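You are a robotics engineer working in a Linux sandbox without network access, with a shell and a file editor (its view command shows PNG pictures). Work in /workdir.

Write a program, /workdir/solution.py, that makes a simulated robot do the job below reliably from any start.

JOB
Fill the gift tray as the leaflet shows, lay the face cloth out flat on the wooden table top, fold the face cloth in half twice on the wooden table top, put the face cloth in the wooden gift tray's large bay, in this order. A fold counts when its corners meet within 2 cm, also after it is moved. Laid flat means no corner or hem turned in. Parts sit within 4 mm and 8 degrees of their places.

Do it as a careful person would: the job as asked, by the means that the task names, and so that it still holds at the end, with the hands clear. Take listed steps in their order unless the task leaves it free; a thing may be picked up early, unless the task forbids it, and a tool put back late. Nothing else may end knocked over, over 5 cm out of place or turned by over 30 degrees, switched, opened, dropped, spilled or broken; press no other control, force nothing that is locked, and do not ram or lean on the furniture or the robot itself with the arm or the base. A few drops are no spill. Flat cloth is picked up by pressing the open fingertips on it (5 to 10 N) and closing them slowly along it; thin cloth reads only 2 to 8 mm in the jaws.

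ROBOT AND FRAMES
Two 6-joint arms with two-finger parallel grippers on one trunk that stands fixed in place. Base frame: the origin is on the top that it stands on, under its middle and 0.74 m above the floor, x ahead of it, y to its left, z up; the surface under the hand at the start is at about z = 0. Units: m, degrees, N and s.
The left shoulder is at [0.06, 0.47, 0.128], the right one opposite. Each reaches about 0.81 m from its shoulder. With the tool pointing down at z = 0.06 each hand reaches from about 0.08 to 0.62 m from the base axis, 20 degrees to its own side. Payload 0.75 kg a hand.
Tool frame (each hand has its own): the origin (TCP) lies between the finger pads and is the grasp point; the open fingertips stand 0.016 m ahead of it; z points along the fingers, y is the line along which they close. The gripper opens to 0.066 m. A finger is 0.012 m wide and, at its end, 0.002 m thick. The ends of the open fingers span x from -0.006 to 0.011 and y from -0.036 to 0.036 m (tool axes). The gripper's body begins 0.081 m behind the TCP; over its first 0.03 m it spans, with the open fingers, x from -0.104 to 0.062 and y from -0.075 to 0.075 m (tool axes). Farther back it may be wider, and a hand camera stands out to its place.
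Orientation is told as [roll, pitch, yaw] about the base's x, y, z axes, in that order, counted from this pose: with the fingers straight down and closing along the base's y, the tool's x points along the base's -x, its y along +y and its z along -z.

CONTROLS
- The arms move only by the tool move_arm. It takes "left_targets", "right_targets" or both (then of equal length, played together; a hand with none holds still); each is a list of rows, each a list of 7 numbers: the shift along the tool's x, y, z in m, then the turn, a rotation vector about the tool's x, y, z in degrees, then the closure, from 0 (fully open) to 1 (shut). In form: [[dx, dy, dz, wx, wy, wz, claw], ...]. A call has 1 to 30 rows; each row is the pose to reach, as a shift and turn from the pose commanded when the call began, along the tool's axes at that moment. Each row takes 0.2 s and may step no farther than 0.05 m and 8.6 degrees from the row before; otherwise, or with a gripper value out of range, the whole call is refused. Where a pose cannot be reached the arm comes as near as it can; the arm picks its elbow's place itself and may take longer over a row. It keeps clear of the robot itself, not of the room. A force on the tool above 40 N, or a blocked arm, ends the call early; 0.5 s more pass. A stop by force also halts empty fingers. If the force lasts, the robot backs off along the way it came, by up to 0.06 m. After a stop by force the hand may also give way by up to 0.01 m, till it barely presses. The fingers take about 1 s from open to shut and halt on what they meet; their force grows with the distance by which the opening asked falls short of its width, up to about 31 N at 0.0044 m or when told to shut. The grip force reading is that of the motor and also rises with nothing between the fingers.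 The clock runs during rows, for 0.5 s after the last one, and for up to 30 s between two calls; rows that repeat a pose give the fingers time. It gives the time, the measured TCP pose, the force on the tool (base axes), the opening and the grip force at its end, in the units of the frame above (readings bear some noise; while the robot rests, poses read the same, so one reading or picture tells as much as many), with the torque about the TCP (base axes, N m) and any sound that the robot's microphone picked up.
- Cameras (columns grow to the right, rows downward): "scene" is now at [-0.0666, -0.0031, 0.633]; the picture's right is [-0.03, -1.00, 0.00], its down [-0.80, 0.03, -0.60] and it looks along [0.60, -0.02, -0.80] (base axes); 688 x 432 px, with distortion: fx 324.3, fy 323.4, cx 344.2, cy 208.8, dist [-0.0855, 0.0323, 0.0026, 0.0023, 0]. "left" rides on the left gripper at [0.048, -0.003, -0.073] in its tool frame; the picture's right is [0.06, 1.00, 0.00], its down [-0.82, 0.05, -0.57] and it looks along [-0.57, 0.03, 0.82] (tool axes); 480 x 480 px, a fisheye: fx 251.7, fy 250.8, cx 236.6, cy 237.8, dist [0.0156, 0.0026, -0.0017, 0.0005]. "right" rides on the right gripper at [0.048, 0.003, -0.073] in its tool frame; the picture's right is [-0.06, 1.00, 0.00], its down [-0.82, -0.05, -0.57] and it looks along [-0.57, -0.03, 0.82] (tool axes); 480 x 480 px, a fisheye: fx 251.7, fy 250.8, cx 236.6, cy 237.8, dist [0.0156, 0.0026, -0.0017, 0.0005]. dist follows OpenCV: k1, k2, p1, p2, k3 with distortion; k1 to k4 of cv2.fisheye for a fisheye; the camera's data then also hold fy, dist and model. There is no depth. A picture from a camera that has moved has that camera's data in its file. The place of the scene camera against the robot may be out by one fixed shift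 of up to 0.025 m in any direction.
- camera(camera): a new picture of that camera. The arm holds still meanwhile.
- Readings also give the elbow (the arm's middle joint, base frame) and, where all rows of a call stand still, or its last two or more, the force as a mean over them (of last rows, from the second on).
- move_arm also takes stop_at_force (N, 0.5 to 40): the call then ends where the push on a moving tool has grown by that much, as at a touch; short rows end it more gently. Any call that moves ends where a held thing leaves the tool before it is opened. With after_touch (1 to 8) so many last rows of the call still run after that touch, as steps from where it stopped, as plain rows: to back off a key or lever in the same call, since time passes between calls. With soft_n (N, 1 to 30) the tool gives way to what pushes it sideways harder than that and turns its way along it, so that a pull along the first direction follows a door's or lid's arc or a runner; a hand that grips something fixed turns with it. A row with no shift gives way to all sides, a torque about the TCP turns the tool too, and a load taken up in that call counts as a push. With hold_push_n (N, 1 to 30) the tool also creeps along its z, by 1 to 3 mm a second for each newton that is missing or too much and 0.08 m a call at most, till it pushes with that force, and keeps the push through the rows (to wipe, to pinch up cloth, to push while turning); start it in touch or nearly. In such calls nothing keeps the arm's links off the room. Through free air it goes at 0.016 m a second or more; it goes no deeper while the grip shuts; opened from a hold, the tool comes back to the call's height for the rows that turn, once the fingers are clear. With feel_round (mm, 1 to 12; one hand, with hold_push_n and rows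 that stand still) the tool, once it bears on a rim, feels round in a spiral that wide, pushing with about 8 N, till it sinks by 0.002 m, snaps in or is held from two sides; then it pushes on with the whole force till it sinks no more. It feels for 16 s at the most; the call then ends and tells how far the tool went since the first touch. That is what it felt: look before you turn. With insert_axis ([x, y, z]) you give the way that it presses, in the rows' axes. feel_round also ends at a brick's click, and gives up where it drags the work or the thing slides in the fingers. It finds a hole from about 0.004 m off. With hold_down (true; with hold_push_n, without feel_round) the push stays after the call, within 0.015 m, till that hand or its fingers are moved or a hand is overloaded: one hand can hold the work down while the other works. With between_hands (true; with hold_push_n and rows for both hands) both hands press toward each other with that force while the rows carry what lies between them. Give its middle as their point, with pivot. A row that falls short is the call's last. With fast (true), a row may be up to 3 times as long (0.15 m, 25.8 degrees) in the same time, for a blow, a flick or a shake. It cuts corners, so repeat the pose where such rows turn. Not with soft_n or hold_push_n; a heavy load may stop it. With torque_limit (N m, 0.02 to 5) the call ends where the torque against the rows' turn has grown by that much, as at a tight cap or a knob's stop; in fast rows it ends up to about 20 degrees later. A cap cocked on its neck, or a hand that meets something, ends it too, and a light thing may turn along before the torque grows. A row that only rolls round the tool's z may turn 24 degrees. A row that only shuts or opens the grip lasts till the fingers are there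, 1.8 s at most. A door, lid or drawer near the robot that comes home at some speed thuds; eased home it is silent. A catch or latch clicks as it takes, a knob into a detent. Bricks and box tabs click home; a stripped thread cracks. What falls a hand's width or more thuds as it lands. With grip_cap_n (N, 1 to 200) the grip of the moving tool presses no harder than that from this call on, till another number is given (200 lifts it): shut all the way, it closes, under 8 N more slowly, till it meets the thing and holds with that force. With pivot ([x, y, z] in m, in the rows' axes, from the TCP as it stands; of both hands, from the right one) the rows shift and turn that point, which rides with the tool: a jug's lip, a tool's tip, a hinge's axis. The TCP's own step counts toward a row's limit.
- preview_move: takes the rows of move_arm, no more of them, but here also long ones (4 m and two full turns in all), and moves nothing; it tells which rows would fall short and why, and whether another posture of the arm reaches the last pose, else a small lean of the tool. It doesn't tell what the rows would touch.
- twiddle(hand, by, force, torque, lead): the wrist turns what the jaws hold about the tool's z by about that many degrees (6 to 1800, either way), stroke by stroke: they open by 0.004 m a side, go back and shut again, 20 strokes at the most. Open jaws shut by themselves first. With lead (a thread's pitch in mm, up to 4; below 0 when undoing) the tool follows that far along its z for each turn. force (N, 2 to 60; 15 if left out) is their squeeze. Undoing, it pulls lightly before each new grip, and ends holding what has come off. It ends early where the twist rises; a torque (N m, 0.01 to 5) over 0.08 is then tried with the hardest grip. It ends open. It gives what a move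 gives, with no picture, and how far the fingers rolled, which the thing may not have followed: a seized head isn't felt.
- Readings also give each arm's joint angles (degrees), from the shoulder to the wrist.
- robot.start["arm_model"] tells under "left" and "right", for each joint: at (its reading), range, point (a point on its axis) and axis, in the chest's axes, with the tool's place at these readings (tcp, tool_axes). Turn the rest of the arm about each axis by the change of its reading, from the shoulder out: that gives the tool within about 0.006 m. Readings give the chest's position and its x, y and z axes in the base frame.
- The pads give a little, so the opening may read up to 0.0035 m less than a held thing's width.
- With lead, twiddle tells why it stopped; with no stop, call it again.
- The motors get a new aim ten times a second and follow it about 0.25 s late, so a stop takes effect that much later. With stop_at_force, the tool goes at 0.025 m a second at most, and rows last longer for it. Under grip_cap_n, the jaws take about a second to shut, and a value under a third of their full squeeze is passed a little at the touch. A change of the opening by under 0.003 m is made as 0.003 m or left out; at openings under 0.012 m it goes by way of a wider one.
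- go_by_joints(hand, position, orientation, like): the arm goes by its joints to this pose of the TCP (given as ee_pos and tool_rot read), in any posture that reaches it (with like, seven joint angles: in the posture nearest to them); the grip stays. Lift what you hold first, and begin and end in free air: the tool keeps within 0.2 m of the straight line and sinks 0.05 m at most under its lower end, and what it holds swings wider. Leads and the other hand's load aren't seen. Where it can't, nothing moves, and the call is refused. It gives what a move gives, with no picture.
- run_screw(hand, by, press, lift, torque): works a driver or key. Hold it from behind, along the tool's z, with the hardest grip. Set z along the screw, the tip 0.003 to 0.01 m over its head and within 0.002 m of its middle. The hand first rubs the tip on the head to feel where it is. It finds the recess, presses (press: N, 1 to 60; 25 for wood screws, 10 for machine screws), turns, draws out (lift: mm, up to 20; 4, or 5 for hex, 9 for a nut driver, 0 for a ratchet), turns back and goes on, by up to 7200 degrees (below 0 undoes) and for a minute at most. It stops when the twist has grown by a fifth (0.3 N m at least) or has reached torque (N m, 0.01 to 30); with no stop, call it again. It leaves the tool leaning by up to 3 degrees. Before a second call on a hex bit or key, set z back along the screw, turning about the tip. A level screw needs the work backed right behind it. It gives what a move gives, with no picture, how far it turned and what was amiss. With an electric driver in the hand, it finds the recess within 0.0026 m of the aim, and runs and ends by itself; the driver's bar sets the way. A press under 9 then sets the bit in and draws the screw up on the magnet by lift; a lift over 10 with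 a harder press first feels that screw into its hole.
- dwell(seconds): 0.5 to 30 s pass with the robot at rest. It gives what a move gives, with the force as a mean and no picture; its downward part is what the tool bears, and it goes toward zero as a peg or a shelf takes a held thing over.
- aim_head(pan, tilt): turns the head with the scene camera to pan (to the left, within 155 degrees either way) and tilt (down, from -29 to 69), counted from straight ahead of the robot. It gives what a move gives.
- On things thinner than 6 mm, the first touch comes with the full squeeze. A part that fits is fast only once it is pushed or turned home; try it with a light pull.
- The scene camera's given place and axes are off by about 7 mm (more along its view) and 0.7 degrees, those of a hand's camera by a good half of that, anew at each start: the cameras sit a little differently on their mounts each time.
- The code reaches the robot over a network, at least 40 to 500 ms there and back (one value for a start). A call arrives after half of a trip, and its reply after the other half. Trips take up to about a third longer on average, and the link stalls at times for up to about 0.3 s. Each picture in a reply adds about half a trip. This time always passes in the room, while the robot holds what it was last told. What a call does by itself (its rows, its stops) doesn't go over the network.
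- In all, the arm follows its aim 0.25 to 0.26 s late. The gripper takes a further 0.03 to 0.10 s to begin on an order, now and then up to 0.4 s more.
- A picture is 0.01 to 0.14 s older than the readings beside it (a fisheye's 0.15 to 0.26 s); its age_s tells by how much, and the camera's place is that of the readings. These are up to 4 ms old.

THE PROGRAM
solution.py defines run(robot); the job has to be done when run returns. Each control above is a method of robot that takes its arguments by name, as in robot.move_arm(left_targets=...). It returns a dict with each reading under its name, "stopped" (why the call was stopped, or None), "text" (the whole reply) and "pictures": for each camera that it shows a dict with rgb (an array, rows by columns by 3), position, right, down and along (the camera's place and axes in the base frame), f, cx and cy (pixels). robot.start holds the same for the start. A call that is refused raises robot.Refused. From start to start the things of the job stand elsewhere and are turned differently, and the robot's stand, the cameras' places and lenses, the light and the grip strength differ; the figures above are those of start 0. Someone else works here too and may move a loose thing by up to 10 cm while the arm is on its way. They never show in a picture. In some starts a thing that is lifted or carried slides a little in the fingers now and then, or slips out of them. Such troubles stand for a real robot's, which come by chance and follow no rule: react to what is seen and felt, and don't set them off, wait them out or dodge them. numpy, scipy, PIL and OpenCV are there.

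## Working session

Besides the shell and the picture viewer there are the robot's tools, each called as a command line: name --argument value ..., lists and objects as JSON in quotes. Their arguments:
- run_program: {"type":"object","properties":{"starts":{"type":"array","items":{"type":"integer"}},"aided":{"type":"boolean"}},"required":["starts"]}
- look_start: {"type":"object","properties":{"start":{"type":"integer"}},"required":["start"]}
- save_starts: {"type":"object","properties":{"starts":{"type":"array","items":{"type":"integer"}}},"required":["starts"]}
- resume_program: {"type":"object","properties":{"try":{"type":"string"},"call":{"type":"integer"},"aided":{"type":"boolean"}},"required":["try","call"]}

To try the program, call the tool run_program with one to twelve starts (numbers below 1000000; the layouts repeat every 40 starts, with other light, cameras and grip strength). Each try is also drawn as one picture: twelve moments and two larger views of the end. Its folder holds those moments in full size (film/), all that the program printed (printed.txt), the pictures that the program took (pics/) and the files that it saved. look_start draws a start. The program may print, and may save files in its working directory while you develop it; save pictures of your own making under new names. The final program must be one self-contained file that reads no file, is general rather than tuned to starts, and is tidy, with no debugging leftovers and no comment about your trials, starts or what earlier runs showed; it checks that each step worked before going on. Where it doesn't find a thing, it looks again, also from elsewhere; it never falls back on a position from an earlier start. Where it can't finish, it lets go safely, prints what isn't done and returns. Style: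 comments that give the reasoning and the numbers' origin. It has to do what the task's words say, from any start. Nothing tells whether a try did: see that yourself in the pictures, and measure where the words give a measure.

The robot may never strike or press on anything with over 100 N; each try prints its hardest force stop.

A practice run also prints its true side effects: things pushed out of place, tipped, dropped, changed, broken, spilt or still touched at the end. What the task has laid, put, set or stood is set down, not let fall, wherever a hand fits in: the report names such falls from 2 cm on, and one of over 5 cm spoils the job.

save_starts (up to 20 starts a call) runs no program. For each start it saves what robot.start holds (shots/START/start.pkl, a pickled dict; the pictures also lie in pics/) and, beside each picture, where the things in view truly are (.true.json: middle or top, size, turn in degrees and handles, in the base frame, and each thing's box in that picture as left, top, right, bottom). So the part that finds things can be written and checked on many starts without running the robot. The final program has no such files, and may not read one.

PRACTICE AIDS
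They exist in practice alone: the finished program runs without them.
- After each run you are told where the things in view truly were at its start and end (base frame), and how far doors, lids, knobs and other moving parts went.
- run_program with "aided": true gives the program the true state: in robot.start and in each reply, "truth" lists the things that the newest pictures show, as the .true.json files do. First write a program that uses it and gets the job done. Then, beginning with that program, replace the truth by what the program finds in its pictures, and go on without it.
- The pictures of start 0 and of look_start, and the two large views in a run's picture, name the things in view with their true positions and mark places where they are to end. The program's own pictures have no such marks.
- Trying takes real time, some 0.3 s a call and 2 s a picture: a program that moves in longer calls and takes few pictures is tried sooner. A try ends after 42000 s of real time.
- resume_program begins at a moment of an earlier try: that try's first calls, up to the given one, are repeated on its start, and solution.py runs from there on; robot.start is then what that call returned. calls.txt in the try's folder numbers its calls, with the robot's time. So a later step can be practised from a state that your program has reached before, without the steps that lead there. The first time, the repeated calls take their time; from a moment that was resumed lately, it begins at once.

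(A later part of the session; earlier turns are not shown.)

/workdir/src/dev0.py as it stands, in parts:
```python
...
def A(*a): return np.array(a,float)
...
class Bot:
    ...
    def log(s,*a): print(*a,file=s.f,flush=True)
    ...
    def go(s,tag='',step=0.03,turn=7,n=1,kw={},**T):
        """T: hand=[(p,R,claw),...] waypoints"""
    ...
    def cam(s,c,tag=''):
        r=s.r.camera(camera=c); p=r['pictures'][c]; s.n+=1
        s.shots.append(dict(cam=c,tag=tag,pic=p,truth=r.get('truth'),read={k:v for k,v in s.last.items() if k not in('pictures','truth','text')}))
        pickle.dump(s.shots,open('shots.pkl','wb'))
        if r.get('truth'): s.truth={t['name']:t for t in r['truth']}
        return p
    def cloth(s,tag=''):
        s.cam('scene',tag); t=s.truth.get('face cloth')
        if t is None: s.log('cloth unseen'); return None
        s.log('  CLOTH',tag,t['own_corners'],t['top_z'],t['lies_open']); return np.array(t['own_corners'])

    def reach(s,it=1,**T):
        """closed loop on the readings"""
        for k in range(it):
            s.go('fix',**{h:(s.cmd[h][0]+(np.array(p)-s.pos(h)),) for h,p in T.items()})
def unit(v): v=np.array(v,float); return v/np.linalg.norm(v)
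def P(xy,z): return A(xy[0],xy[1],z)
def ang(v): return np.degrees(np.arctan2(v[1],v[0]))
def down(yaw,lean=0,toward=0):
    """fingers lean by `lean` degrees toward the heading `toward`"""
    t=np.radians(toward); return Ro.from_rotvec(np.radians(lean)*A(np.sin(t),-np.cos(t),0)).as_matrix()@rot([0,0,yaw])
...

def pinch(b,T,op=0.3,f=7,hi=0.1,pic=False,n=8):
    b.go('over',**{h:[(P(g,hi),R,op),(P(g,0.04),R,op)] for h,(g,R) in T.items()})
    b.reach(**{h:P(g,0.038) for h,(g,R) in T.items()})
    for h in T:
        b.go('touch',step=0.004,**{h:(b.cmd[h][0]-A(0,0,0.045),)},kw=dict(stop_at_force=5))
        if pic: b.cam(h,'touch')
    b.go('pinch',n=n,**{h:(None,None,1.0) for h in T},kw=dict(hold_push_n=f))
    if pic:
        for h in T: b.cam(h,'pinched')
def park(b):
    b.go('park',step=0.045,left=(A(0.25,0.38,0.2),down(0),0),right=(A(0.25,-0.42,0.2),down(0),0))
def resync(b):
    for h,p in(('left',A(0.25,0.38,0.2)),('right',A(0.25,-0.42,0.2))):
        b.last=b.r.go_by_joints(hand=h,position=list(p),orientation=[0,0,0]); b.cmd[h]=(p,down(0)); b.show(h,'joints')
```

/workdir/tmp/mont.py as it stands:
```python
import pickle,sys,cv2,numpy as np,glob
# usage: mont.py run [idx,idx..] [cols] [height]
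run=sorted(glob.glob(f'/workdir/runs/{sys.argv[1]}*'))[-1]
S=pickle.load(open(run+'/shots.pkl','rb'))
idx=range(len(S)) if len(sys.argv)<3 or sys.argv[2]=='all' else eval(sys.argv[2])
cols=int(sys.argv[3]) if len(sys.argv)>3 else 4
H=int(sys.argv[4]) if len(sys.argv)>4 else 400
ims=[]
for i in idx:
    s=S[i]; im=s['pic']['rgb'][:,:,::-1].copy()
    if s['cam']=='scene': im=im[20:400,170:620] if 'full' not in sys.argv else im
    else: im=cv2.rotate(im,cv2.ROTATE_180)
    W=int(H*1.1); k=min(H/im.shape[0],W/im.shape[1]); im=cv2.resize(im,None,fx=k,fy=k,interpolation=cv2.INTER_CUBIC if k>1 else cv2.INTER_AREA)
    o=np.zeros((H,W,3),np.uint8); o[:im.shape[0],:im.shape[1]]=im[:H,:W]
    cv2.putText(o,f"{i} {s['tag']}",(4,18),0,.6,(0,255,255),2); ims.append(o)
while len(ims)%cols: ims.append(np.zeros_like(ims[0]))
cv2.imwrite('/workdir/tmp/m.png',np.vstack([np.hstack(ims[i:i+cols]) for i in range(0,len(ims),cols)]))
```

run_program --starts '[0]' --aided true

```text
start 0: the program ran to its end; ended at 83 s after 49 calls; force stops 0; side effects: none; picture: runs/007_start0/film.png
truly, at the start (base frame, m): wooden gift tray middle [0.31, 0.455, 0.018], turned -90.0 degrees; slatted soap dish middle [0.486, 0.535, 0.024], turned -90.0 degrees; blossom bath soap middle [0.486, 0.445, 0.021], turned -90.0 degrees; hand balm tin middle [0.479, 0.377, 0.025], turned -112.0 degrees; face cloth middle [0.468, -0.38, 0.007], its own corners [[0.454, -0.43, 0.008], [0.617, -0.527, 0.024], [0.384, -0.352, 0.008], [0.354, -0.215, 0.003]], 63% lying open; wooden table top top [0.346, 0.12, 0.0], turned -90.0 degrees; wooden gift tray's large bay top [0.31, 0.502, 0.006], turned -90.0 degrees; gift board middle [0.486, 0.45, 0.004], turned -90.0 degrees;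 bath gift leaflet middle [0.636, 0.55, 0.133], turned -90.0 degrees; microwave door middle [0.346, -0.804, 0.311], turned to 0.0 degrees (shut 0.0, open 100.0)
truly, at the end (base frame, m): wooden gift tray middle [0.31, 0.455, 0.018], turned -90.0 degrees; slatted soap dish middle [0.486, 0.535, 0.024], turned -90.0 degrees; blossom bath soap middle [0.486, 0.445, 0.021], turned -90.0 degrees; hand balm tin middle [0.479, 0.377, 0.025], turned -112.0 degrees; face cloth middle [0.229, -0.023, 0.007], its own corners [[0.194, -0.176, 0.012], [0.154, -0.17, 0.01], [0.146, 0.125, 0.008], [0.175, 0.124, 0.003]], 55% lying open; wooden table top top [0.346, 0.12, 0.0], turned -90.0 degrees; wooden gift tray's large bay top [0.31, 0.502, 0.006], turned -90.0 degrees; gift board middle [0.486, 0.45, 0.004], turned -90.0 degrees; microwave door middle [0.346, -0.804, 0.311], turned to 0.0 degrees (shut 0.0, open 100.0); bath gift leaflet middle [0.636, 0.55, 0.133], turned -90.0 degrees
truly, parts that move: microwave door turns from 0 (shut) to 100 (open) degrees: 0 at the start, 0 to 0 on the way, 0 at the end
```

```bash
cd /workdir; r=$(ls -d runs/* | tail -1); grep -v -E "^(over|fix|touch|park)" $r/log.txt | cut -c1-150; grep -n joints $r/calls.txt; python3 tmp/mont.py $(basename $r) "range(2,15)" 5 350
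```

```text
  CLOTH start [[0.454, -0.43, 0.008], [0.617, -0.527, 0.024], [0.384, -0.352, 0.008], [0.354, -0.215, 0.003]] 0.026 0.63
pinch      t=12.3 w=26 r cmd [ 0.373  -0.2421  0.0186] p [ 0.3816 -0.2403  0.0185] [2.1, -0.6, -49.7] F [0.5, 1.4, 9.1] w 0.0035 30.9 
drag       t=16.2 w=44 r cmd [0.27  0.05  0.022] p [0.2743 0.0475 0.0199] [0.6, -1.1, -49.6] F [-3.6, -9.8, 1.4] w 0.0029 31.3 
open       t=17.7 w=50 r cmd [0.27  0.05  0.022] p [0.2743 0.0476 0.0196] [0.6, -1.1, -49.6] F [-4.1, -9.7, 0.5] w 0.0458 0.0 
up         t=18.9 w=53 r cmd [0.27 0.03 0.08] p [0.2711 0.0314 0.0655] [0.0, -1.5, -49.6] F [7.0, 15.5, -0.4] w 0.0458 0.0 
  CLOTH dragged [[0.2, -0.208, 0.003], [0.475, -0.266, 0.024], [0.267, -0.061, 0.009], [0.251, 0.079, 0.009]] 0.026 0.67
pinch      t=35.4 w=93 l cmd [0.2672 0.0504 0.0186] p [0.2758 0.0467 0.0177] [0.5, -1.8, -54.7] F [-0.3, 2.1, 7.0] w 0.0038 31.1 
pinch      t=35.4 w=93 r cmd [ 0.2241 -0.1879  0.0184] p [ 0.2359 -0.1818  0.0176] [0.1, -3.0, 34.8] F [-0.1, 0.1, 8.9] w 0.0042 30.9 
lift       t=40.2 w=127 l cmd [0.44  0.105 0.32 ] p [0.4358 0.1019 0.3163] [0.2, -40.1, -45.4] F [-1.4, -1.1, -0.9] w 0.0035 31.1 
lift       t=40.2 w=127 r cmd [ 0.44  -0.145  0.32 ] p [ 0.4343 -0.1428  0.3246] [0.0, -41.0, 45.6] F [-6.5, -2.0, -3.6] w 0.0042 31.0 
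  CLOTH hang [[0.411, -0.168, 0.303], [0.443, -0.189, 0.094], [0.451, 0.072, 0.035], [0.422, 0.122, 0.298]] 0.336 0.16
lay        t=45.6 w=159 l cmd [0.19  0.105 0.035] p [0.1934 0.0995 0.0389] [0.1, -2.2, -45.1] F [-1.9, -0.5, 0.8] w 0.0035 31.2 
lay        t=45.6 w=159 r cmd [ 0.19  -0.145  0.035] p [ 0.1963 -0.138   0.0391] [-0.2, -3.0, 45.7] F [-2.2, -0.1, -1.4] w 0.0042 31.3 
  CLOTH laid [[0.165, -0.168, 0.041], [0.444, -0.199, 0.003], [0.453, 0.104, 0.003], [0.173, 0.124, 0.037]] 0.041 0.9
open       t=48.2 w=172 l cmd [0.1866 0.1105 0.0181] p [0.1926 0.1088 0.021 ] [0.4, -1.2, -44.9] F [0.2, -0.7, 2.5] w 0.0464 0.0 
open       t=48.2 w=172 r cmd [ 0.1837 -0.152   0.0179] p [ 0.1937 -0.1455  0.0228] [-0.5, -2.9, 45.1] F [0.1, 1.8, 3.3] w 0.0464 0.0 
up         t=49.7 w=175 l cmd [0.19  0.105 0.12 ] p [0.1932 0.1074 0.1092] [1.3, 0.2, -44.8] F [1.0, -2.1, -4.5] w 0.0464 0.2 
up         t=49.7 w=175 r cmd [ 0.19  -0.145  0.12 ] p [ 0.194  -0.1468  0.1133] [-1.4, -1.1, 45.1] F [-0.1, 0.4, -4.9] w 0.0464 0.1 
joints     t=52.7 w=178 l cmd [0.25 0.38 0.2 ] p [0.248  0.3809 0.196 ] [0.4, 0.7, 0.2] F [-3.1, 2.9, -4.0] w 0.0659 0.1 
joints     t=53.7 w=178 r cmd [ 0.25 -0.42  0.2 ] p [ 0.2479 -0.4204  0.1957] [0.0, 0.7, 0.1] F [-3.1, -0.7, -3.9] w 0.0659 0.0 
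  CLOTH flat [[0.161, -0.161, 0.01], [0.441, -0.198, 0.003], [0.452, 0.104, 0.003], [0.167, 0.13, 0.004]] 0.019 0.95
calls 24
pinch      t=67.6 w=209 l cmd [0.4335 0.0829 0.0165] p [0.4338 0.0793 0.0177] [0.5, -0.8, -90.2] F [-1.5, 0.5, 3.5] w 0.009 7.2 stopped in row 6 (righ
pinch      t=67.6 w=209 r cmd [ 0.4258 -0.1763  0.0174] p [ 0.4206 -0.1741  0.0176] [0.0, 0.0, 90.0] F [3.0, 1.2, 4.1] w 0.0102 6.5 stopped in row 6 (
  CLOTH pinched [[0.17, -0.17, 0.01], [0.423, -0.191, 0.01], [0.437, 0.095, 0.005], [0.172, 0.128, 0.004]] 0.022 0.92
fold       t=73.1 w=231 l cmd [0.1843 0.1094 0.04  ] p [0.1867 0.1084 0.0435] [0.9, -0.4, -90.2] F [2.8, -7.1, -1.5] w 0.0048 9.3 
fold       t=73.1 w=231 r cmd [ 0.1797 -0.1417  0.04  ] p [ 0.1792 -0.1398  0.052 ] [-0.8, -0.6, 90.2] F [2.1, 1.5, 4.0] w 0.0038 31.4 
  CLOTH folded [[0.173, -0.171, 0.011], [0.179, -0.156, 0.045], [0.185, 0.125, 0.031], [0.177, 0.127, 0.004]] 0.058 0.42
  CLOTH down [[0.176, -0.17, 0.011], [0.179, -0.156, 0.024], [0.184, 0.124, 0.022], [0.177, 0.127, 0.003]] 0.04 0.42
open       t=76.2 w=243 l cmd [0.1818 0.1103 0.0235] p [0.1848 0.1077 0.034 ] [1.3, -1.6, -90.1] F [0.1, -0.4, 3.2] w 0.0467 0.0 
open       t=76.2 w=243 r cmd [ 0.1802 -0.1435  0.015 ] p [ 0.1793 -0.14    0.0278] [-0.7, -0.3, 90.2] F [0.1, -0.4, 1.0] w 0.0461 0.1 
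up         t=77.9 w=248 l cmd [0.1843 0.1094 0.12  ] p [0.1837 0.1109 0.119 ] [0.8, -0.1, -90.2] F [0.7, -1.6, -4.0] w 0.0467 0.1 
up         t=77.9 w=248 r cmd [ 0.1797 -0.1417  0.12  ] p [ 0.176  -0.141   0.1222] [-0.3, 1.3, 90.1] F [0.2, 1.0, -4.5] w 0.0461 0.0 
joints     t=82.2 w=251 l cmd [0.25 0.38 0.2 ] p [0.2471 0.3813 0.196 ] [0.2, 0.6, 0.3] F [-3.8, 1.6, -4.5] w 0.0646 0.3 
joints     t=83.1 w=252 r cmd [ 0.25 -0.42  0.2 ] p [ 0.2484 -0.4191  0.1998] [0.1, 0.4, 0.0] F [-0.5, 1.4, 3.8] w 0.0643 0.0 
  CLOTH fold1 [[0.194, -0.176, 0.012], [0.154, -0.17, 0.01], [0.146, 0.125, 0.008], [0.175, 0.124, 0.003]] 0.024 0.55
25:25 52.7 s go_by_joints
26:26 53.7 s go_by_joints
47:47 82.2 s go_by_joints
48:48 83.1 s go_by_joints
```

View /workdir/tmp/m.png

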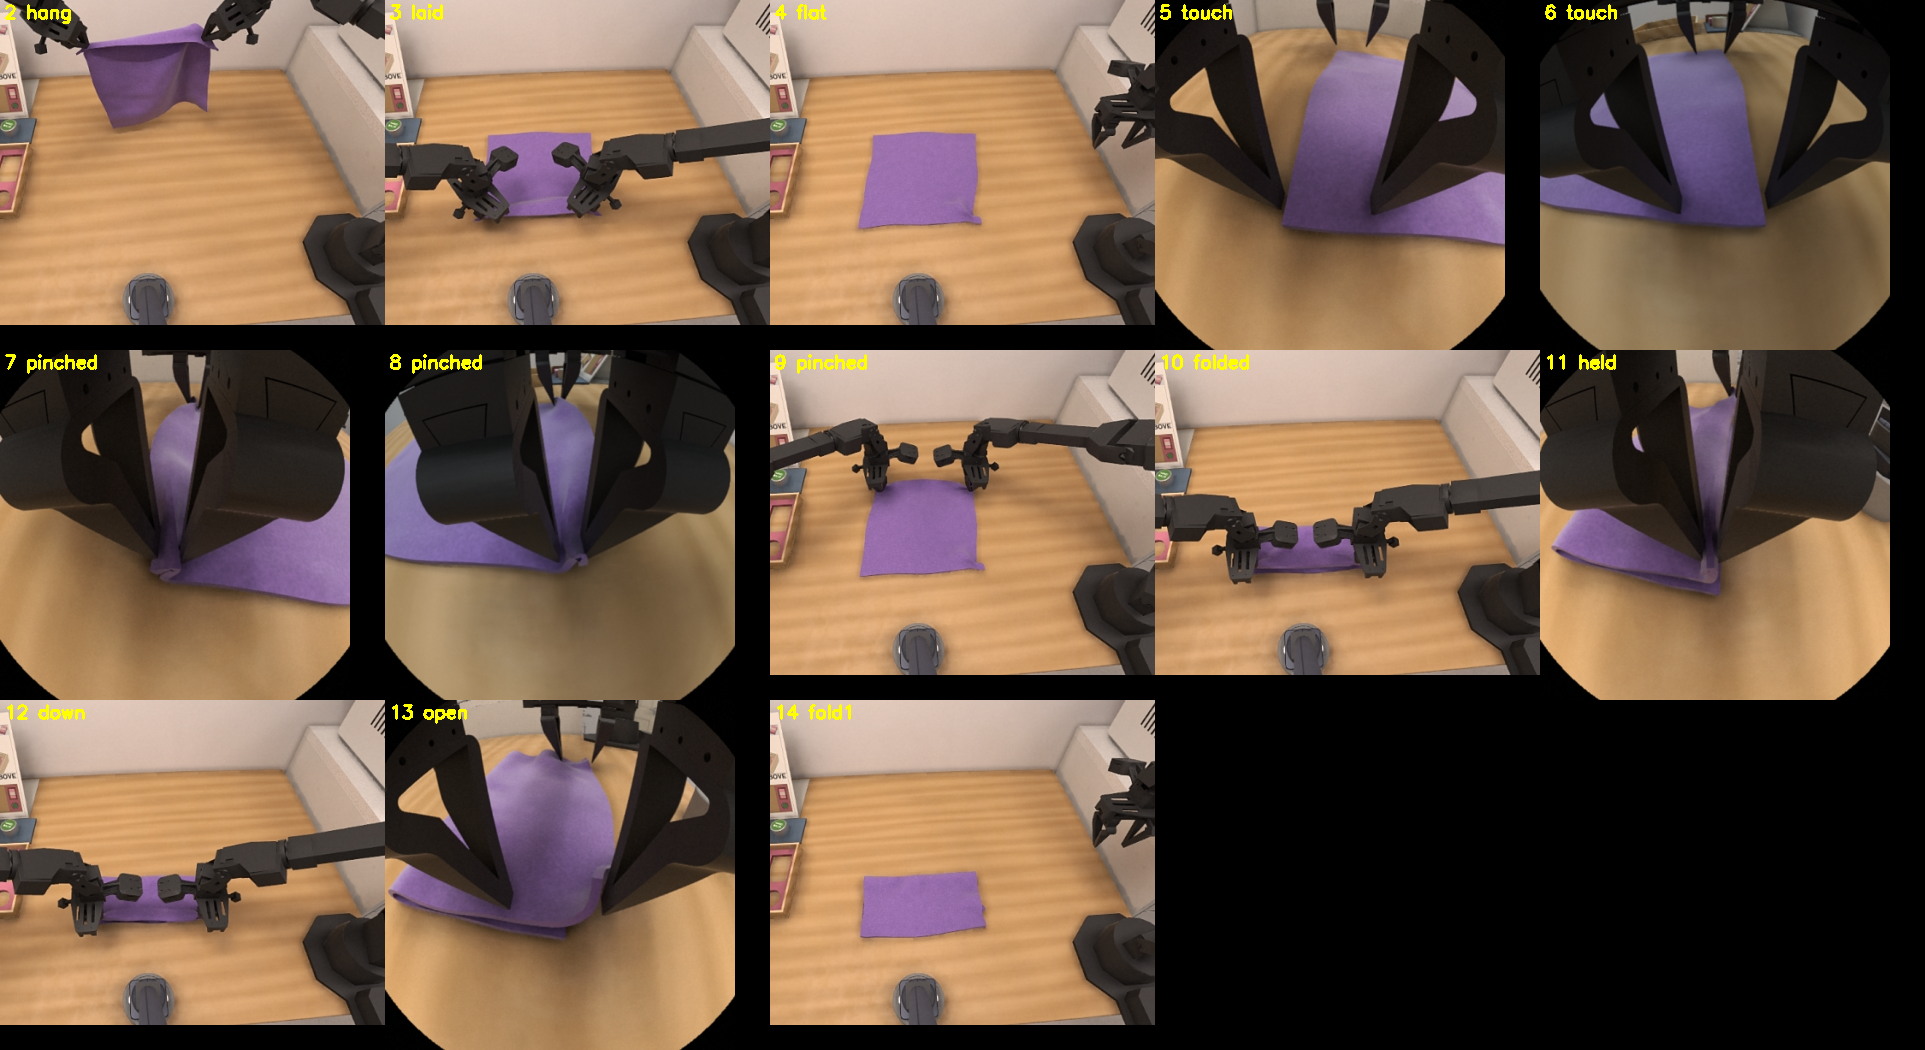

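```bash
cd /workdir; sed -i 's/or '"''"')\[:60\]/or '"''"')[:200]/' src/dev0.py; cat > solution.py <<'E'
import sys; sys.path.insert(0,'/workdir/src')
from dev0 import *
def run(robot):
    b=Bot(robot); b.cmd['left']=(A(0.25,0.38,0.2),down(0)); b.cmd['right']=(A(0.25,-0.42,0.2),down(0))
    C=b.cloth('flat')
    b.go('look',right=(A(.19,-.16,.05),down(45))); b.cam('right','c0')
    b.go('look',right=(A(.17,-.165,.04),down(0))); b.cam('right','c0')
    b.go('look',right=(A(.18,-.165,.04),down(90))); b.cam('right','c0')
    b.cloth('later')
    T={}
    e=unit((C[1]-C[2])[:2]); n=A(e[1],-e[0])
    T['right']=(C[1][:2]-0.02*e+0.018*n,down(90))
    pinch(b,T,pic=True); b.log(b.last['text']); b.cloth('pinched')
E
```

```text
(no output)
```

resume_program --try "runs/007_start0" --call 26 --aided true

```text
start 0: the program ran to its end; ended at 78 s after 15 calls; force stops 0; side effects: face cloth is still touched; picture: runs/008_start0/film.png
truly, at the start (base frame, m): wooden gift tray middle [0.31, 0.455, 0.018], turned -90.0 degrees; slatted soap dish middle [0.486, 0.535, 0.024], turned -90.0 degrees; blossom bath soap middle [0.486, 0.445, 0.021], turned -90.0 degrees; hand balm tin middle [0.479, 0.377, 0.025], turned -112.0 degrees; face cloth middle [0.468, -0.38, 0.007], its own corners [[0.454, -0.43, 0.008], [0.617, -0.527, 0.024], [0.384, -0.352, 0.008], [0.354, -0.215, 0.003]], 63% lying open; wooden table top top [0.346, 0.12, 0.0], turned -90.0 degrees; wooden gift tray's large bay top [0.31, 0.502, 0.006], turned -90.0 degrees; gift board middle [0.486, 0.45, 0.004], turned -90.0 degrees; bath gift leaflet middle [0.636, 0.55, 0.133], turned -90.0 degrees; microwave door middle [0.346, -0.804, 0.311], turned to 0.0 degrees (shut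 0.0, open 100.0)
truly, at the end (base frame, m): wooden gift tray middle [0.31, 0.455, 0.018], turned -90.0 degrees; slatted soap dish middle [0.486, 0.535, 0.024], turned -90.0 degrees; blossom bath soap middle [0.486, 0.445, 0.021], turned -90.0 degrees; hand balm tin middle [0.479, 0.377, 0.025], turned -112.0 degrees; face cloth middle [0.312, -0.037, 0.004], its own corners [[0.174, -0.176, 0.01], [0.423, -0.192, 0.002], [0.461, 0.095, 0.003], [0.164, 0.118, 0.005]], 92% lying open; wooden table top top [0.346, 0.12, 0.0], turned -90.0 degrees; wooden gift tray's large bay top [0.31, 0.502, 0.006], turned -90.0 degrees; gift board middle [0.486, 0.45, 0.004], turned -90.0 degrees; bath gift leaflet middle [0.636, 0.55, 0.133], turned -90.0 degrees
truly, parts that move: microwave door turns from 0 (shut) to 100 (open) degrees: 0 at the start, 0 to 0 on the way, 0 at the end
```

```bash
cd /workdir; r=$(ls -d runs/* | tail -1); grep -v -E "^(over|fix|park|left_|right_)" $r/log.txt | cut -c1-400; python3 tmp/mont.py $(basename $r) "[1,2,3,6]" 4 460
```

```text
  CLOTH flat [[0.161, -0.161, 0.01], [0.441, -0.198, 0.003], [0.452, 0.104, 0.003], [0.167, 0.13, 0.004]] 0.019 0.95
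look       t=56.9 w=3 r cmd [ 0.19 -0.16  0.05] p [ 0.1887 -0.165   0.0461] [-0.4, 1.0, 44.7] F [-1.7, -6.2, 0.7] w 0.0659 0.0 
look       t=59.2 w=5 r cmd [ 0.17  -0.165  0.04 ] p [ 0.1705 -0.1663  0.0345] [-1.0, 0.3, 0.1] F [2.8, 7.1, -0.4] w 0.0659 0.0 
look       t=62.9 w=9 r cmd [ 0.18  -0.165  0.04 ] p [ 0.1775 -0.17    0.0339] [0.6, 1.1, 90.0] F [-1.4, -2.4, -0.9] w 0.0659 0.1 
  CLOTH later [[0.161, -0.161, 0.01], [0.441, -0.198, 0.003], [0.452, 0.104, 0.003], [0.167, 0.13, 0.004]] 0.019 0.95
touch      t=69.7 w=17 r cmd [ 0.4232 -0.1775 -0.0047] p [ 0.423  -0.1783  0.0175] [-0.1, 0.1, 90.1] F [0.4, 0.7, 3.6] w 0.0467 0.5 stopped in row 8 (right hand): the force on the tool changed by as much as was asked; the commanded pose now lies on the row's line, as far along as the tool got
pinch      t=77.7 w=50 r cmd [ 0.4232 -0.1775  0.0175] p [ 0.4224 -0.1739  0.0179] [-0.5, -0.4, 90.3] F [-5.7, -2.3, 8.8] w 0.0064 15.3 
time: 77.7
right joints allow a turn about the tool's z of: [220.0, -120.0]
chest position: [0.0, 0.0002, 0.128]
chest axes: [[1.0, 0.0, 0.0001], [0.0, 1.0, -0.0001], [-0.0001, 0.0001, 1.0]]
head pan, tilt: [-2.9, 54.9]
  CLOTH pinched [[0.174, -0.176, 0.01], [0.423, -0.192, 0.002], [0.461, 0.095, 0.003], [0.164, 0.118, 0.005]] 0.019 0.92
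```

View /workdir/tmp/m.png

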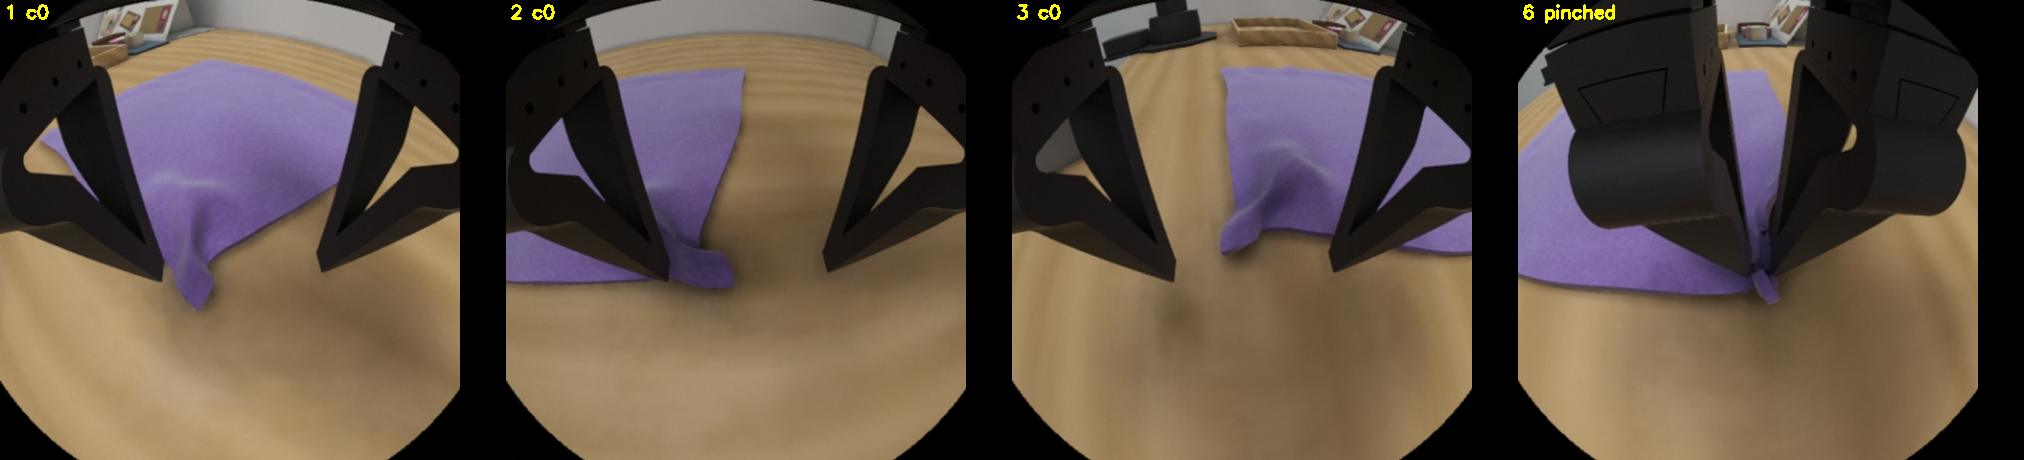

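```bash
cd /workdir
python3 - <<'E'
s=open('/workdir/src/dev0.py').read()
s=s.replace("def pinch(b,T,op=0.3,f=7,hi=0.1,pic=False,n=8):","def pinch(b,T,op=0.3,f=7,hi=0.1,pic=False,n=5,gap=0.004):").replace("(None,None,1.0) for h in T},kw=dict(hold_push_n=f))","(None,None,1-gap/0.066) for h in T},kw=dict(hold_push_n=f))")
open('/workdir/src/dev0.py','w').write(s)
E
cat > solution.py <<'E'
import sys; sys.path.insert(0,'/workdir/src')
from dev0 import *
def run(robot):
    b=Bot(robot); h='right'
    robot.aim_head(pan=-3,tilt=55)
    C=b.cloth('start')
    d=unit((C[1]-C[3])[:2]); g=C[3][:2]+d*0.035
    R=down(ang(d))
    pinch(b,{'right':(g,R)})
    b.go('drag',step=0.03,right=[(P(g,0.045),R),(A(0.27,0.05,0.045),R),(A(0.27,0.05,0.022),R)])
    b.go('open',right=(None,None,0.3)); b.go('up',right=(A(0.27,0.03,0.08),))
    park(b); C=b.cloth('dragged')
    T={}
    e=unit((C[0]-C[3])[:2]); n=A(-e[1],e[0])
    T['left']=(C[3][:2]+0.025*(e+n),down(ang(e+n)))
    T['right']=(C[0][:2]+0.025*(-e+n),down(ang(-e+n)))
    pinch(b,T)
    w=0.128; y=-0.02
    def both(x,z,lean=0): return dict(left=(A(x,y+w,z),down(-45,lean,-45)),right=(A(x,y-w,z),down(45,lean,45)))
    def seq(*L): return {h:[l[h] for l in L] for h in('left','right')}
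    b.go('lift',step=0.025,**seq(both(0.27,0.08),both(0.44,0.32,40)))
    b.cloth('hang')
    b.go('lay',step=0.025,**seq(both(0.44,0.27,40),both(0.27,0.07,20),both(0.19,0.035,0),both(0.185,0.02,0)))
    b.go('open',left=(None,None,0.3),right=(None,None,0.3)); b.go('up',**both(0.19,0.12))
    park(b); resync(b); C=b.cloth('flat')
    b.log('calls',b.n)
    for k in range(4):
        T={}
        i,j=((2,1),(3,0))[k%2]
        e=unit((C[j]-C[i])[:2]); n=A(e[1],-e[0])*(1 if k%2==0 else -1)
        T['left']=(C[i][:2]+0.02*e+0.014*n,down(-90))
        T['right']=(C[j][:2]-0.02*e+0.014*n,down(90))
        pinch(b,T,pic=True,op=0.4,gap=(.004,.004,.005,.005)[k]); b.cloth('pinched')
        b.go('raise',step=0.02,**{h:(P(T[h][0]+0.02*n,0.09),) for h in T}); b.cloth('raised')
        b.go('lower',step=0.02,**{h:[(P(T[h][0],0.04),),(P(T[h][0],0.02),)] for h in T})
        b.go('open',left=(None,None,0.2),right=(None,None,0.2))
        b.go('up',**{h:(P(T[h][0],0.12),) for h in T}); park(b); resync(b); C=b.cloth('again')
E
```

```text
(no output)
```

run_program --starts '[0]' --aided true

```text
start 0: the program ran to its end; ended at 169 s after 101 calls; force stops 0; side effects: none; picture: runs/009_start0/film.png
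truly, at the start (base frame, m): wooden gift tray middle [0.31, 0.455, 0.018], turned -90.0 degrees; slatted soap dish middle [0.486, 0.535, 0.024], turned -90.0 degrees; blossom bath soap middle [0.486, 0.445, 0.021], turned -90.0 degrees; hand balm tin middle [0.479, 0.377, 0.025], turned -112.0 degrees; face cloth middle [0.468, -0.38, 0.007], its own corners [[0.454, -0.43, 0.008], [0.617, -0.527, 0.024], [0.384, -0.352, 0.008], [0.354, -0.215, 0.003]], 63% lying open; wooden table top top [0.346, 0.12, 0.0], turned -90.0 degrees; wooden gift tray's large bay top [0.31, 0.502, 0.006], turned -90.0 degrees; gift board middle [0.486, 0.45, 0.004], turned -90.0 degrees; bath gift leaflet middle [0.636, 0.55, 0.133], turned -90.0 degrees; microwave door middle [0.346, -0.804, 0.311], turned to 0.0 degrees (shut 0.0, open 100.0)
truly, at the end (base frame, m): wooden gift tray middle [0.31, 0.455, 0.018], turned -90.0 degrees; slatted soap dish middle [0.486, 0.535, 0.024], turned -90.0 degrees; blossom bath soap middle [0.486, 0.445, 0.021], turned -90.0 degrees; hand balm tin middle [0.479, 0.377, 0.025], turned -112.0 degrees; face cloth middle [0.299, -0.021, 0.003], its own corners [[0.147, -0.171, 0.006], [0.441, -0.175, 0.003], [0.446, 0.124, 0.003], [0.152, 0.125, 0.005]], 100% lying open; wooden table top top [0.346, 0.12, 0.0], turned -90.0 degrees; wooden gift tray's large bay top [0.31, 0.502, 0.006], turned -90.0 degrees; gift board middle [0.486, 0.45, 0.004], turned -90.0 degrees; microwave door middle [0.346, -0.804, 0.311], turned to 0.0 degrees (shut 0.0, open 100.0); bath gift leaflet middle [0.636, 0.55, 0.133], turned -90.0 degrees
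truly, parts that move: microwave door turns from 0 (shut) to 100 (open) degrees: 0 at the start, 0 to 0 on the way, 0 at the end
```

```bash
cd /workdir; r=$(ls -d runs/* | tail -1); grep -E "^(pinch|  CLOTH|raise|lift|calls|!)" $r/log.txt | sed -E 's/cmd \[[^]]*\] //' | cut -c1-230; grep -n joints $r/calls.txt | head -2; python3 tmp/mont.py $(basename $r) "[3,5,7,10,12,14,17,19,21,24,26,28,31]" 5 350
```

```text
  CLOTH start [[0.454, -0.43, 0.008], [0.617, -0.527, 0.024], [0.384, -0.352, 0.008], [0.354, -0.215, 0.003]] 0.026 0.63
pinch      t=10.2 w=17 r p [ 0.3808 -0.2393  0.0185] [1.9, -0.7, -49.6] F [1.3, 0.6, 9.3] w 0.0048 7.4 
  CLOTH dragged [[0.188, -0.196, 0.003], [0.459, -0.275, 0.023], [0.268, -0.053, 0.009], [0.262, 0.084, 0.008]] 0.026 0.67
pinch      t=32.0 w=71 l p [0.2849 0.0501 0.0177] [0.6, -2.1, -59.5] F [0.4, -2.2, 9.6] w 0.0054 7.8 
pinch      t=32.0 w=71 r p [ 0.2251 -0.1719  0.0177] [0.6, -2.7, 29.9] F [-0.6, 0.0, 10.0] w 0.0051 8.8 
lift       t=36.0 w=91 l p [0.4328 0.1045 0.3183] [-0.4, -40.4, -45.8] F [-4.4, 1.1, -4.1] w 0.0051 6.7 
lift       t=36.0 w=91 r p [ 0.4319 -0.1444  0.3253] [0.4, -41.2, 45.8] F [-5.6, 0.3, -4.6] w 0.0054 8.9 
  CLOTH hang [[0.408, -0.164, 0.302], [0.458, -0.187, 0.089], [0.467, 0.105, 0.064], [0.415, 0.122, 0.304]] 0.334 0.15
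  CLOTH flat [[0.153, -0.163, 0.003], [0.451, -0.183, 0.003], [0.455, 0.119, 0.003], [0.168, 0.133, 0.006]] 0.009 0.99
calls 22
pinch      t=66.8 w=179 l p [0.439  0.0957 0.0172] [-0.1, -0.1, -90.1] F [-3.3, 2.8, 10.4] w 0.0086 4.3 
pinch      t=66.8 w=179 r p [ 0.4383 -0.1581  0.0172] [-0.5, -0.7, 89.8] F [0.2, 0.9, 9.7] w 0.0051 8.9 
  CLOTH pinched [[0.169, -0.173, 0.003], [0.439, -0.175, 0.005], [0.44, 0.114, 0.005], [0.171, 0.128, 0.005]] 0.017 0.96
raise      t=69.8 w=192 l p [0.4181 0.1011 0.0759] [-1.6, 1.6, -90.0] F [1.6, -3.0, 0.8] w 0.0038 31.1 stopped in row 5 (left hand): the held thing left the tool; the commanded pose is now the measured one
raise      t=69.8 w=192 r p [ 0.4139 -0.164   0.0786] [1.0, 0.8, 90.2] F [3.1, 2.7, 0.7] w 0.0048 7.3 stopped in row 5 (left hand): the held thing left the tool; the commanded pose is now the measured one
  CLOTH raised [[0.169, -0.173, 0.003], [0.414, -0.181, 0.067], [0.417, 0.12, 0.064], [0.171, 0.128, 0.005]] 0.078 0.86
  CLOTH again [[0.169, -0.173, 0.003], [0.464, -0.177, 0.003], [0.465, 0.12, 0.003], [0.171, 0.128, 0.005]] 0.008 1.0
pinch      t=103.2 w=276 l p [0.189  0.103  0.0177] [0.4, -1.1, -88.9] F [0.9, 1.3, 9.2] w 0.0051 8.6 
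pinch      t=103.2 w=276 r p [ 0.1884 -0.1488  0.0173] [-0.7, -1.1, 89.6] F [1.6, 1.3, 10.5] w 0.0054 7.5 
  CLOTH pinched [[0.184, -0.169, 0.003], [0.453, -0.179, 0.003], [0.458, 0.122, 0.003], [0.185, 0.124, 0.006]] 0.016 0.97
raise      t=105.7 w=287 l p [0.2037 0.1084 0.0817] [-0.2, 0.5, -89.6] F [-0.8, -2.4, -5.0] w 0.0048 6.7 
raise      t=105.7 w=287 r p [ 0.2021 -0.1557  0.0847] [0.2, 0.6, 90.0] F [0.4, 2.9, -5.0] w 0.0054 7.3 
  CLOTH raised [[0.197, -0.176, 0.071], [0.446, -0.178, 0.003], [0.452, 0.122, 0.003], [0.198, 0.129, 0.071]] 0.083 0.9
  CLOTH again [[0.154, -0.171, 0.004], [0.446, -0.178, 0.003], [0.452, 0.122, 0.003], [0.159, 0.126, 0.005]] 0.009 1.0
pinch      t=129.3 w=335 l p [0.437  0.0956 0.0172] [0.4, -0.6, -90.3] F [-3.0, 3.3, 6.8] w 0.0061 8.1 
pinch      t=129.3 w=335 r p [ 0.4332 -0.1537  0.0175] [-0.4, -0.4, 90.1] F [-0.9, -0.1, 9.6] w 0.0064 7.9 
  CLOTH pinched [[0.166, -0.176, 0.003], [0.435, -0.173, 0.004], [0.439, 0.116, 0.005], [0.171, 0.126, 0.004]] 0.018 0.98
raise      t=132.6 w=349 l p [0.4176 0.1026 0.0639] [-1.4, 1.0, -90.4] F [4.1, -4.4, 2.1] w 0.0058 3.5 stopped in row 5 (left hand): the held thing left the tool; the commanded pose is now the measured one
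raise      t=132.6 w=349 r p [ 0.4132 -0.159   0.0668] [1.2, 0.9, 90.0] F [3.0, 4.8, 1.2] w 0.0058 4.0 stopped in row 5 (left hand): the held thing left the tool; the commanded pose is now the measured one
  CLOTH raised [[0.166, -0.176, 0.003], [0.413, -0.178, 0.054], [0.418, 0.123, 0.052], [0.171, 0.126, 0.004]] 0.067 0.88
  CLOTH again [[0.166, -0.176, 0.003], [0.46, -0.175, 0.003], [0.464, 0.121, 0.003], [0.171, 0.126, 0.004]] 0.009 1.0
pinch      t=156.7 w=397 l p [0.1881 0.1034 0.0179] [0.4, -0.4, -90.0] F [0.2, -0.4, 3.6] w 0.0054 3.6 stopped in row 5 (left hand): the held thing left the tool; the commanded pose is now the measured one
pinch      t=156.7 w=397 r p [ 0.185  -0.1503  0.0176] [-0.9, -1.2, 89.7] F [1.7, 2.8, 3.3] w 0.0042 31.2 stopped in row 5 (left hand): the held thing left the tool; the commanded pose is now the measured one
  CLOTH pinched [[0.181, -0.172, 0.004], [0.449, -0.177, 0.003], [0.454, 0.123, 0.003], [0.184, 0.122, 0.003]] 0.016 0.97
raise      t=159.1 w=407 l p [0.2041 0.1051 0.0907] [0.1, 0.5, -90.0] F [0.3, -1.8, -4.7] w 0.0058 3.4 
raise      t=159.1 w=407 r p [ 0.2007 -0.1537  0.0913] [-0.3, -0.1, 89.5] F [-0.6, 0.2, -4.4] w 0.0058 3.4 
  CLOTH raised [[0.196, -0.176, 0.078], [0.441, -0.175, 0.003], [0.446, 0.124, 0.003], [0.199, 0.124, 0.076]] 0.09 0.88
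  CLOTH again [[0.147, -0.171, 0.006], [0.441, -0.175, 0.003], [0.446, 0.124, 0.003], [0.152, 0.125, 0.005]] 0.01 1.0
23:23 46.5 s go_by_joints
24:24 47.4 s go_by_joints
```

View /workdir/tmp/m.png

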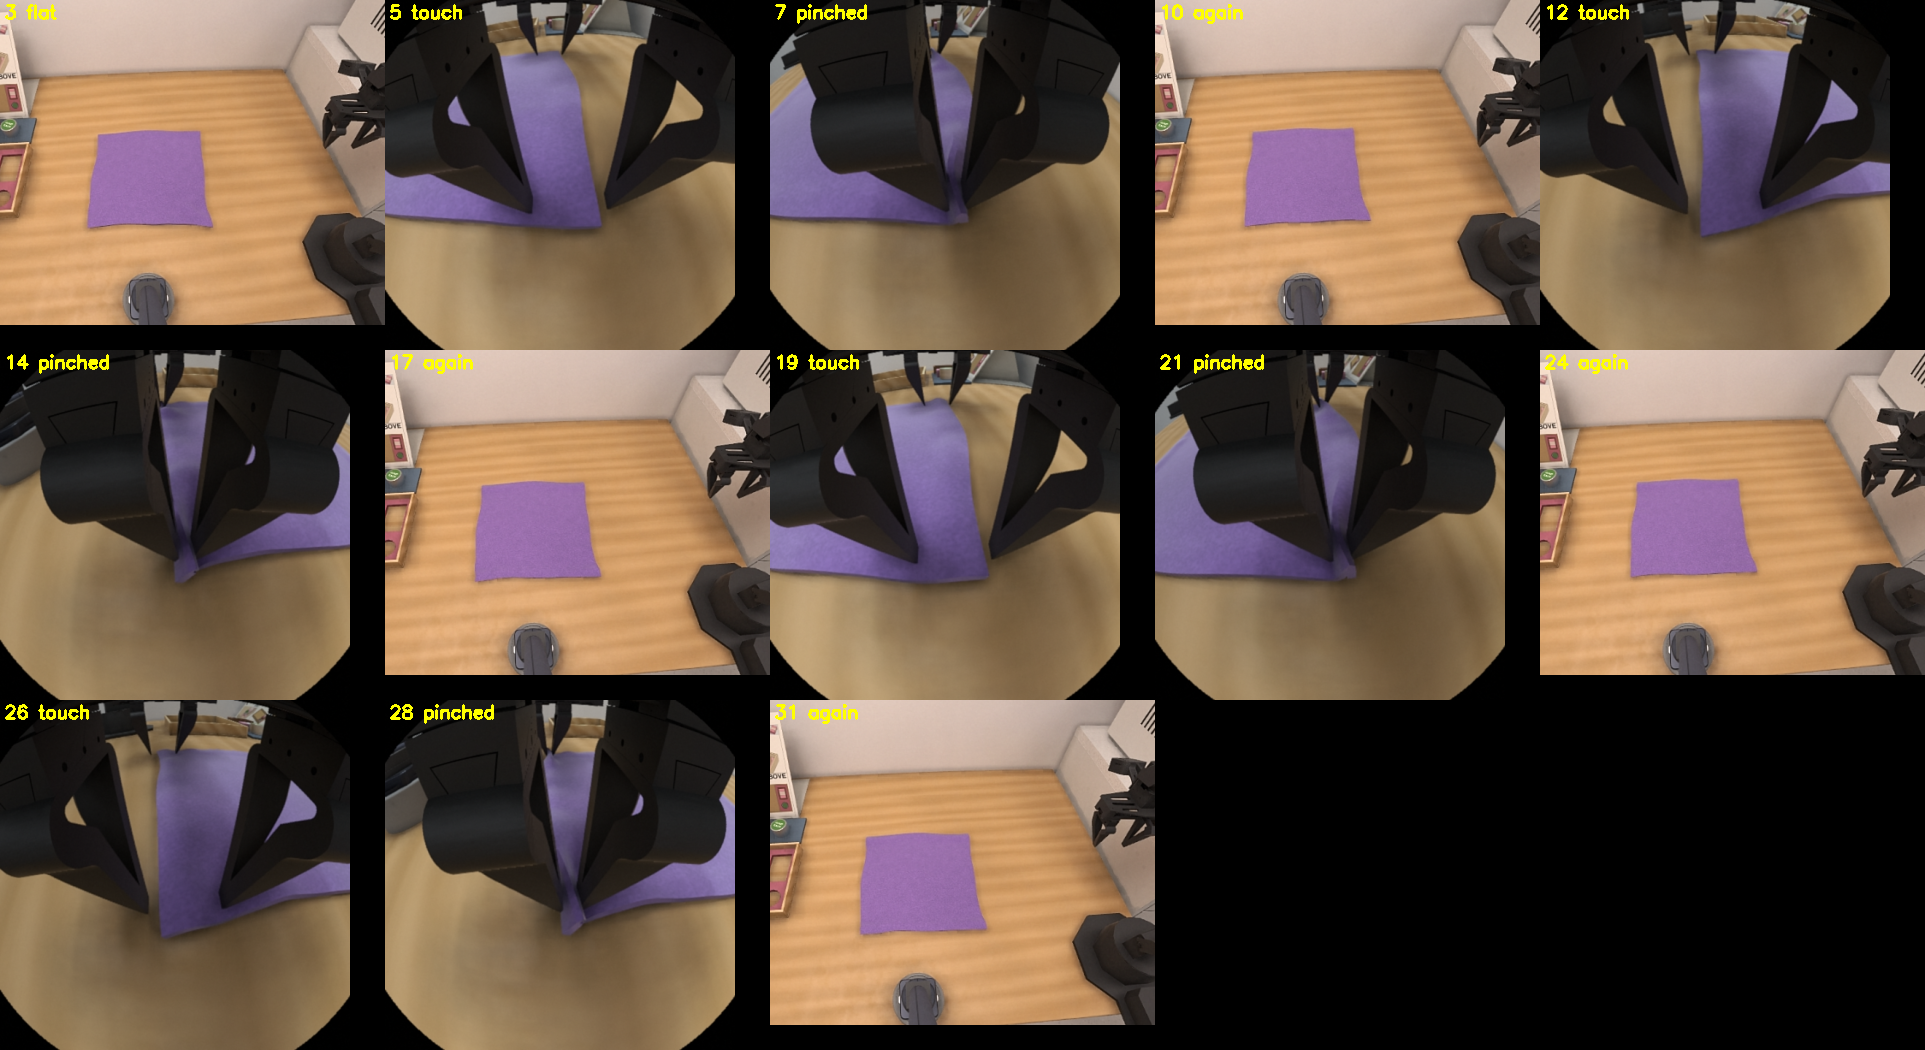

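```bash
cd /workdir
python3 - <<'E'
s=open('/workdir/src/dev0.py').read()
s+='''
def pinch(b,T,op=0.4,f=7,hi=0.08,pic=False,n=4,gap=0.004,cap=12):
    b.go('over',**{h:[(P(g,hi),R,op),(P(g,0.04),R,op)] for h,(g,R) in T.items()})
    b.reach(**{h:P(g,0.038) for h,(g,R) in T.items()})
    for h in T:
        b.go('touch',step=0.004,**{h:(b.cmd[h][0]-A(0,0,0.045),)},kw=dict(stop_at_force=5))
        if pic: b.cam(h,'touch')
    b.go('pinch',n=n,**{h:(None,None,1-gap/0.066) for h in T},kw=dict(hold_push_n=f,grip_cap_n=cap))
    if pic:
        for h in T: b.cam(h,'pinched')
def parked(robot):
    b=Bot(robot); b.cmd['left']=(A(0.25,0.38,0.2),down(0)); b.cmd['right']=(A(0.25,-0.42,0.2),down(0)); return b
'''
open('/workdir/src/dev0.py','w').write(s)
E
cat > solution.py <<'E'
import sys; sys.path.insert(0,'/workdir/src')
from dev0 import *
def run(robot):
    b=parked(robot)
    C=b.cloth('flat')
    T={}
    e=unit((C[1]-C[2])[:2]); n=A(e[1],-e[0])
    T['left']=(C[2][:2]+0.02*e+0.014*n,down(-90))
    T['right']=(C[1][:2]-0.02*e+0.014*n,down(90))
    pinch(b,T,gap=0.0); C=b.cloth('pinched')
    tg={'left':C[3][:2]+0.02*e-0.03*n,'right':C[0][:2]-0.02*e-0.03*n}
    b.go('fold',step=0.025,**{h:[(P(T[h][0]+(tg[h]-T[h][0])*u,z),) for u,z in((0.05,0.05),(0.25,0.10),(0.5,0.115),(0.75,0.09),(1,0.04))] for h in T})
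    b.reach(**{h:P(tg[h],0.027) for h in T}); b.cloth('down')
    b.go('open',left=(None,None,0.3),right=(None,None,0.3))
    b.go('up',**{h:(P(tg[h],0.12),) for h in T}); park(b); resync(b); C=b.cloth('fold1')
    # second fold, one hand
    e=unit((C[2]-C[1])[:2]); n=A(e[1],-e[0]); h='right'
    g=(C[0]+C[1])[:2]/2+0.065*n+0.018*e
    pinch(b,{h:(g,down(ang(n)))},op=0.25,pic=True,gap=0.0); C=b.cloth('pinched')
    tg=(C[2]+C[3])[:2]/2+0.065*n-0.035*e
    b.go('fold',step=0.025,**{h:[(P(g+(tg-g)*u,z),) for u,z in((0.05,0.05),(0.25,0.10))]}); b.cloth('lifted'); b.cam(h,'lifted')
    b.go('fold',step=0.025,**{h:[(P(g+(tg-g)*u,z),) for u,z in((0.5,0.11),(0.75,0.09),(1,0.045))]})
    b.reach(**{h:P(tg,0.035)}); b.cloth('down'); b.cam(h,'down')
    b.go('open',right=(None,None,0.1)); b.cam(h,'open')
    b.go('up',right=(P(tg,0.08),)); b.cam(h,'up');park(b); resync(b); C=b.cloth('fold2')
E
```

```text
(no output)
```

resume_program --try "runs/009_start0" --call 24 --aided true

```text
start 0: the program ran to its end; ended at 99 s after 38 calls; force stops 0; side effects: none; picture: runs/010_start0/film.png
truly, at the start (base frame, m): wooden gift tray middle [0.31, 0.455, 0.018], turned -90.0 degrees; slatted soap dish middle [0.486, 0.535, 0.024], turned -90.0 degrees; blossom bath soap middle [0.486, 0.445, 0.021], turned -90.0 degrees; hand balm tin middle [0.479, 0.377, 0.025], turned -112.0 degrees; face cloth middle [0.468, -0.38, 0.007], its own corners [[0.454, -0.43, 0.008], [0.617, -0.527, 0.024], [0.384, -0.352, 0.008], [0.354, -0.215, 0.003]], 63% lying open; wooden table top top [0.346, 0.12, 0.0], turned -90.0 degrees; wooden gift tray's large bay top [0.31, 0.502, 0.006], turned -90.0 degrees; gift board middle [0.486, 0.45, 0.004], turned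 -90.0 degrees; bath gift leaflet middle [0.636, 0.55, 0.133], turned -90.0 degrees; microwave door middle [0.346, -0.804, 0.311], turned to 0.0 degrees (shut 0.0, open 100.0)
truly, at the end (base frame, m): wooden gift tray middle [0.31, 0.455, 0.018], turned -90.0 degrees; slatted soap dish middle [0.486, 0.535, 0.024], turned -90.0 degrees; blossom bath soap middle [0.486, 0.445, 0.021], turned -90.0 degrees; hand balm tin middle [0.479, 0.377, 0.025], turned -112.0 degrees; face cloth middle [0.236, 0.045, 0.013], its own corners [[0.171, 0.11, 0.022], [0.168, 0.128, 0.015], [0.157, 0.112, 0.01], [0.165, 0.112, 0.003]], 28% lying open; wooden table top top [0.346, 0.12, 0.0], turned -90.0 degrees; wooden gift tray's large bay top [0.31, 0.502, 0.006], turned -90.0 degrees; gift board middle [0.486, 0.45, 0.004], turned -90.0 degrees; microwave door middle [0.346, -0.804, 0.311], turned to 0.0 degrees (shut 0.0, open 100.0); bath gift leaflet middle [0.636, 0.55, 0.133], turned -90.0 degrees
truly, parts that move: microwave door turns from 0 (shut) to 100 (open) degrees: 0 at the start, 0 to 0 on the way, 0 at the end
```

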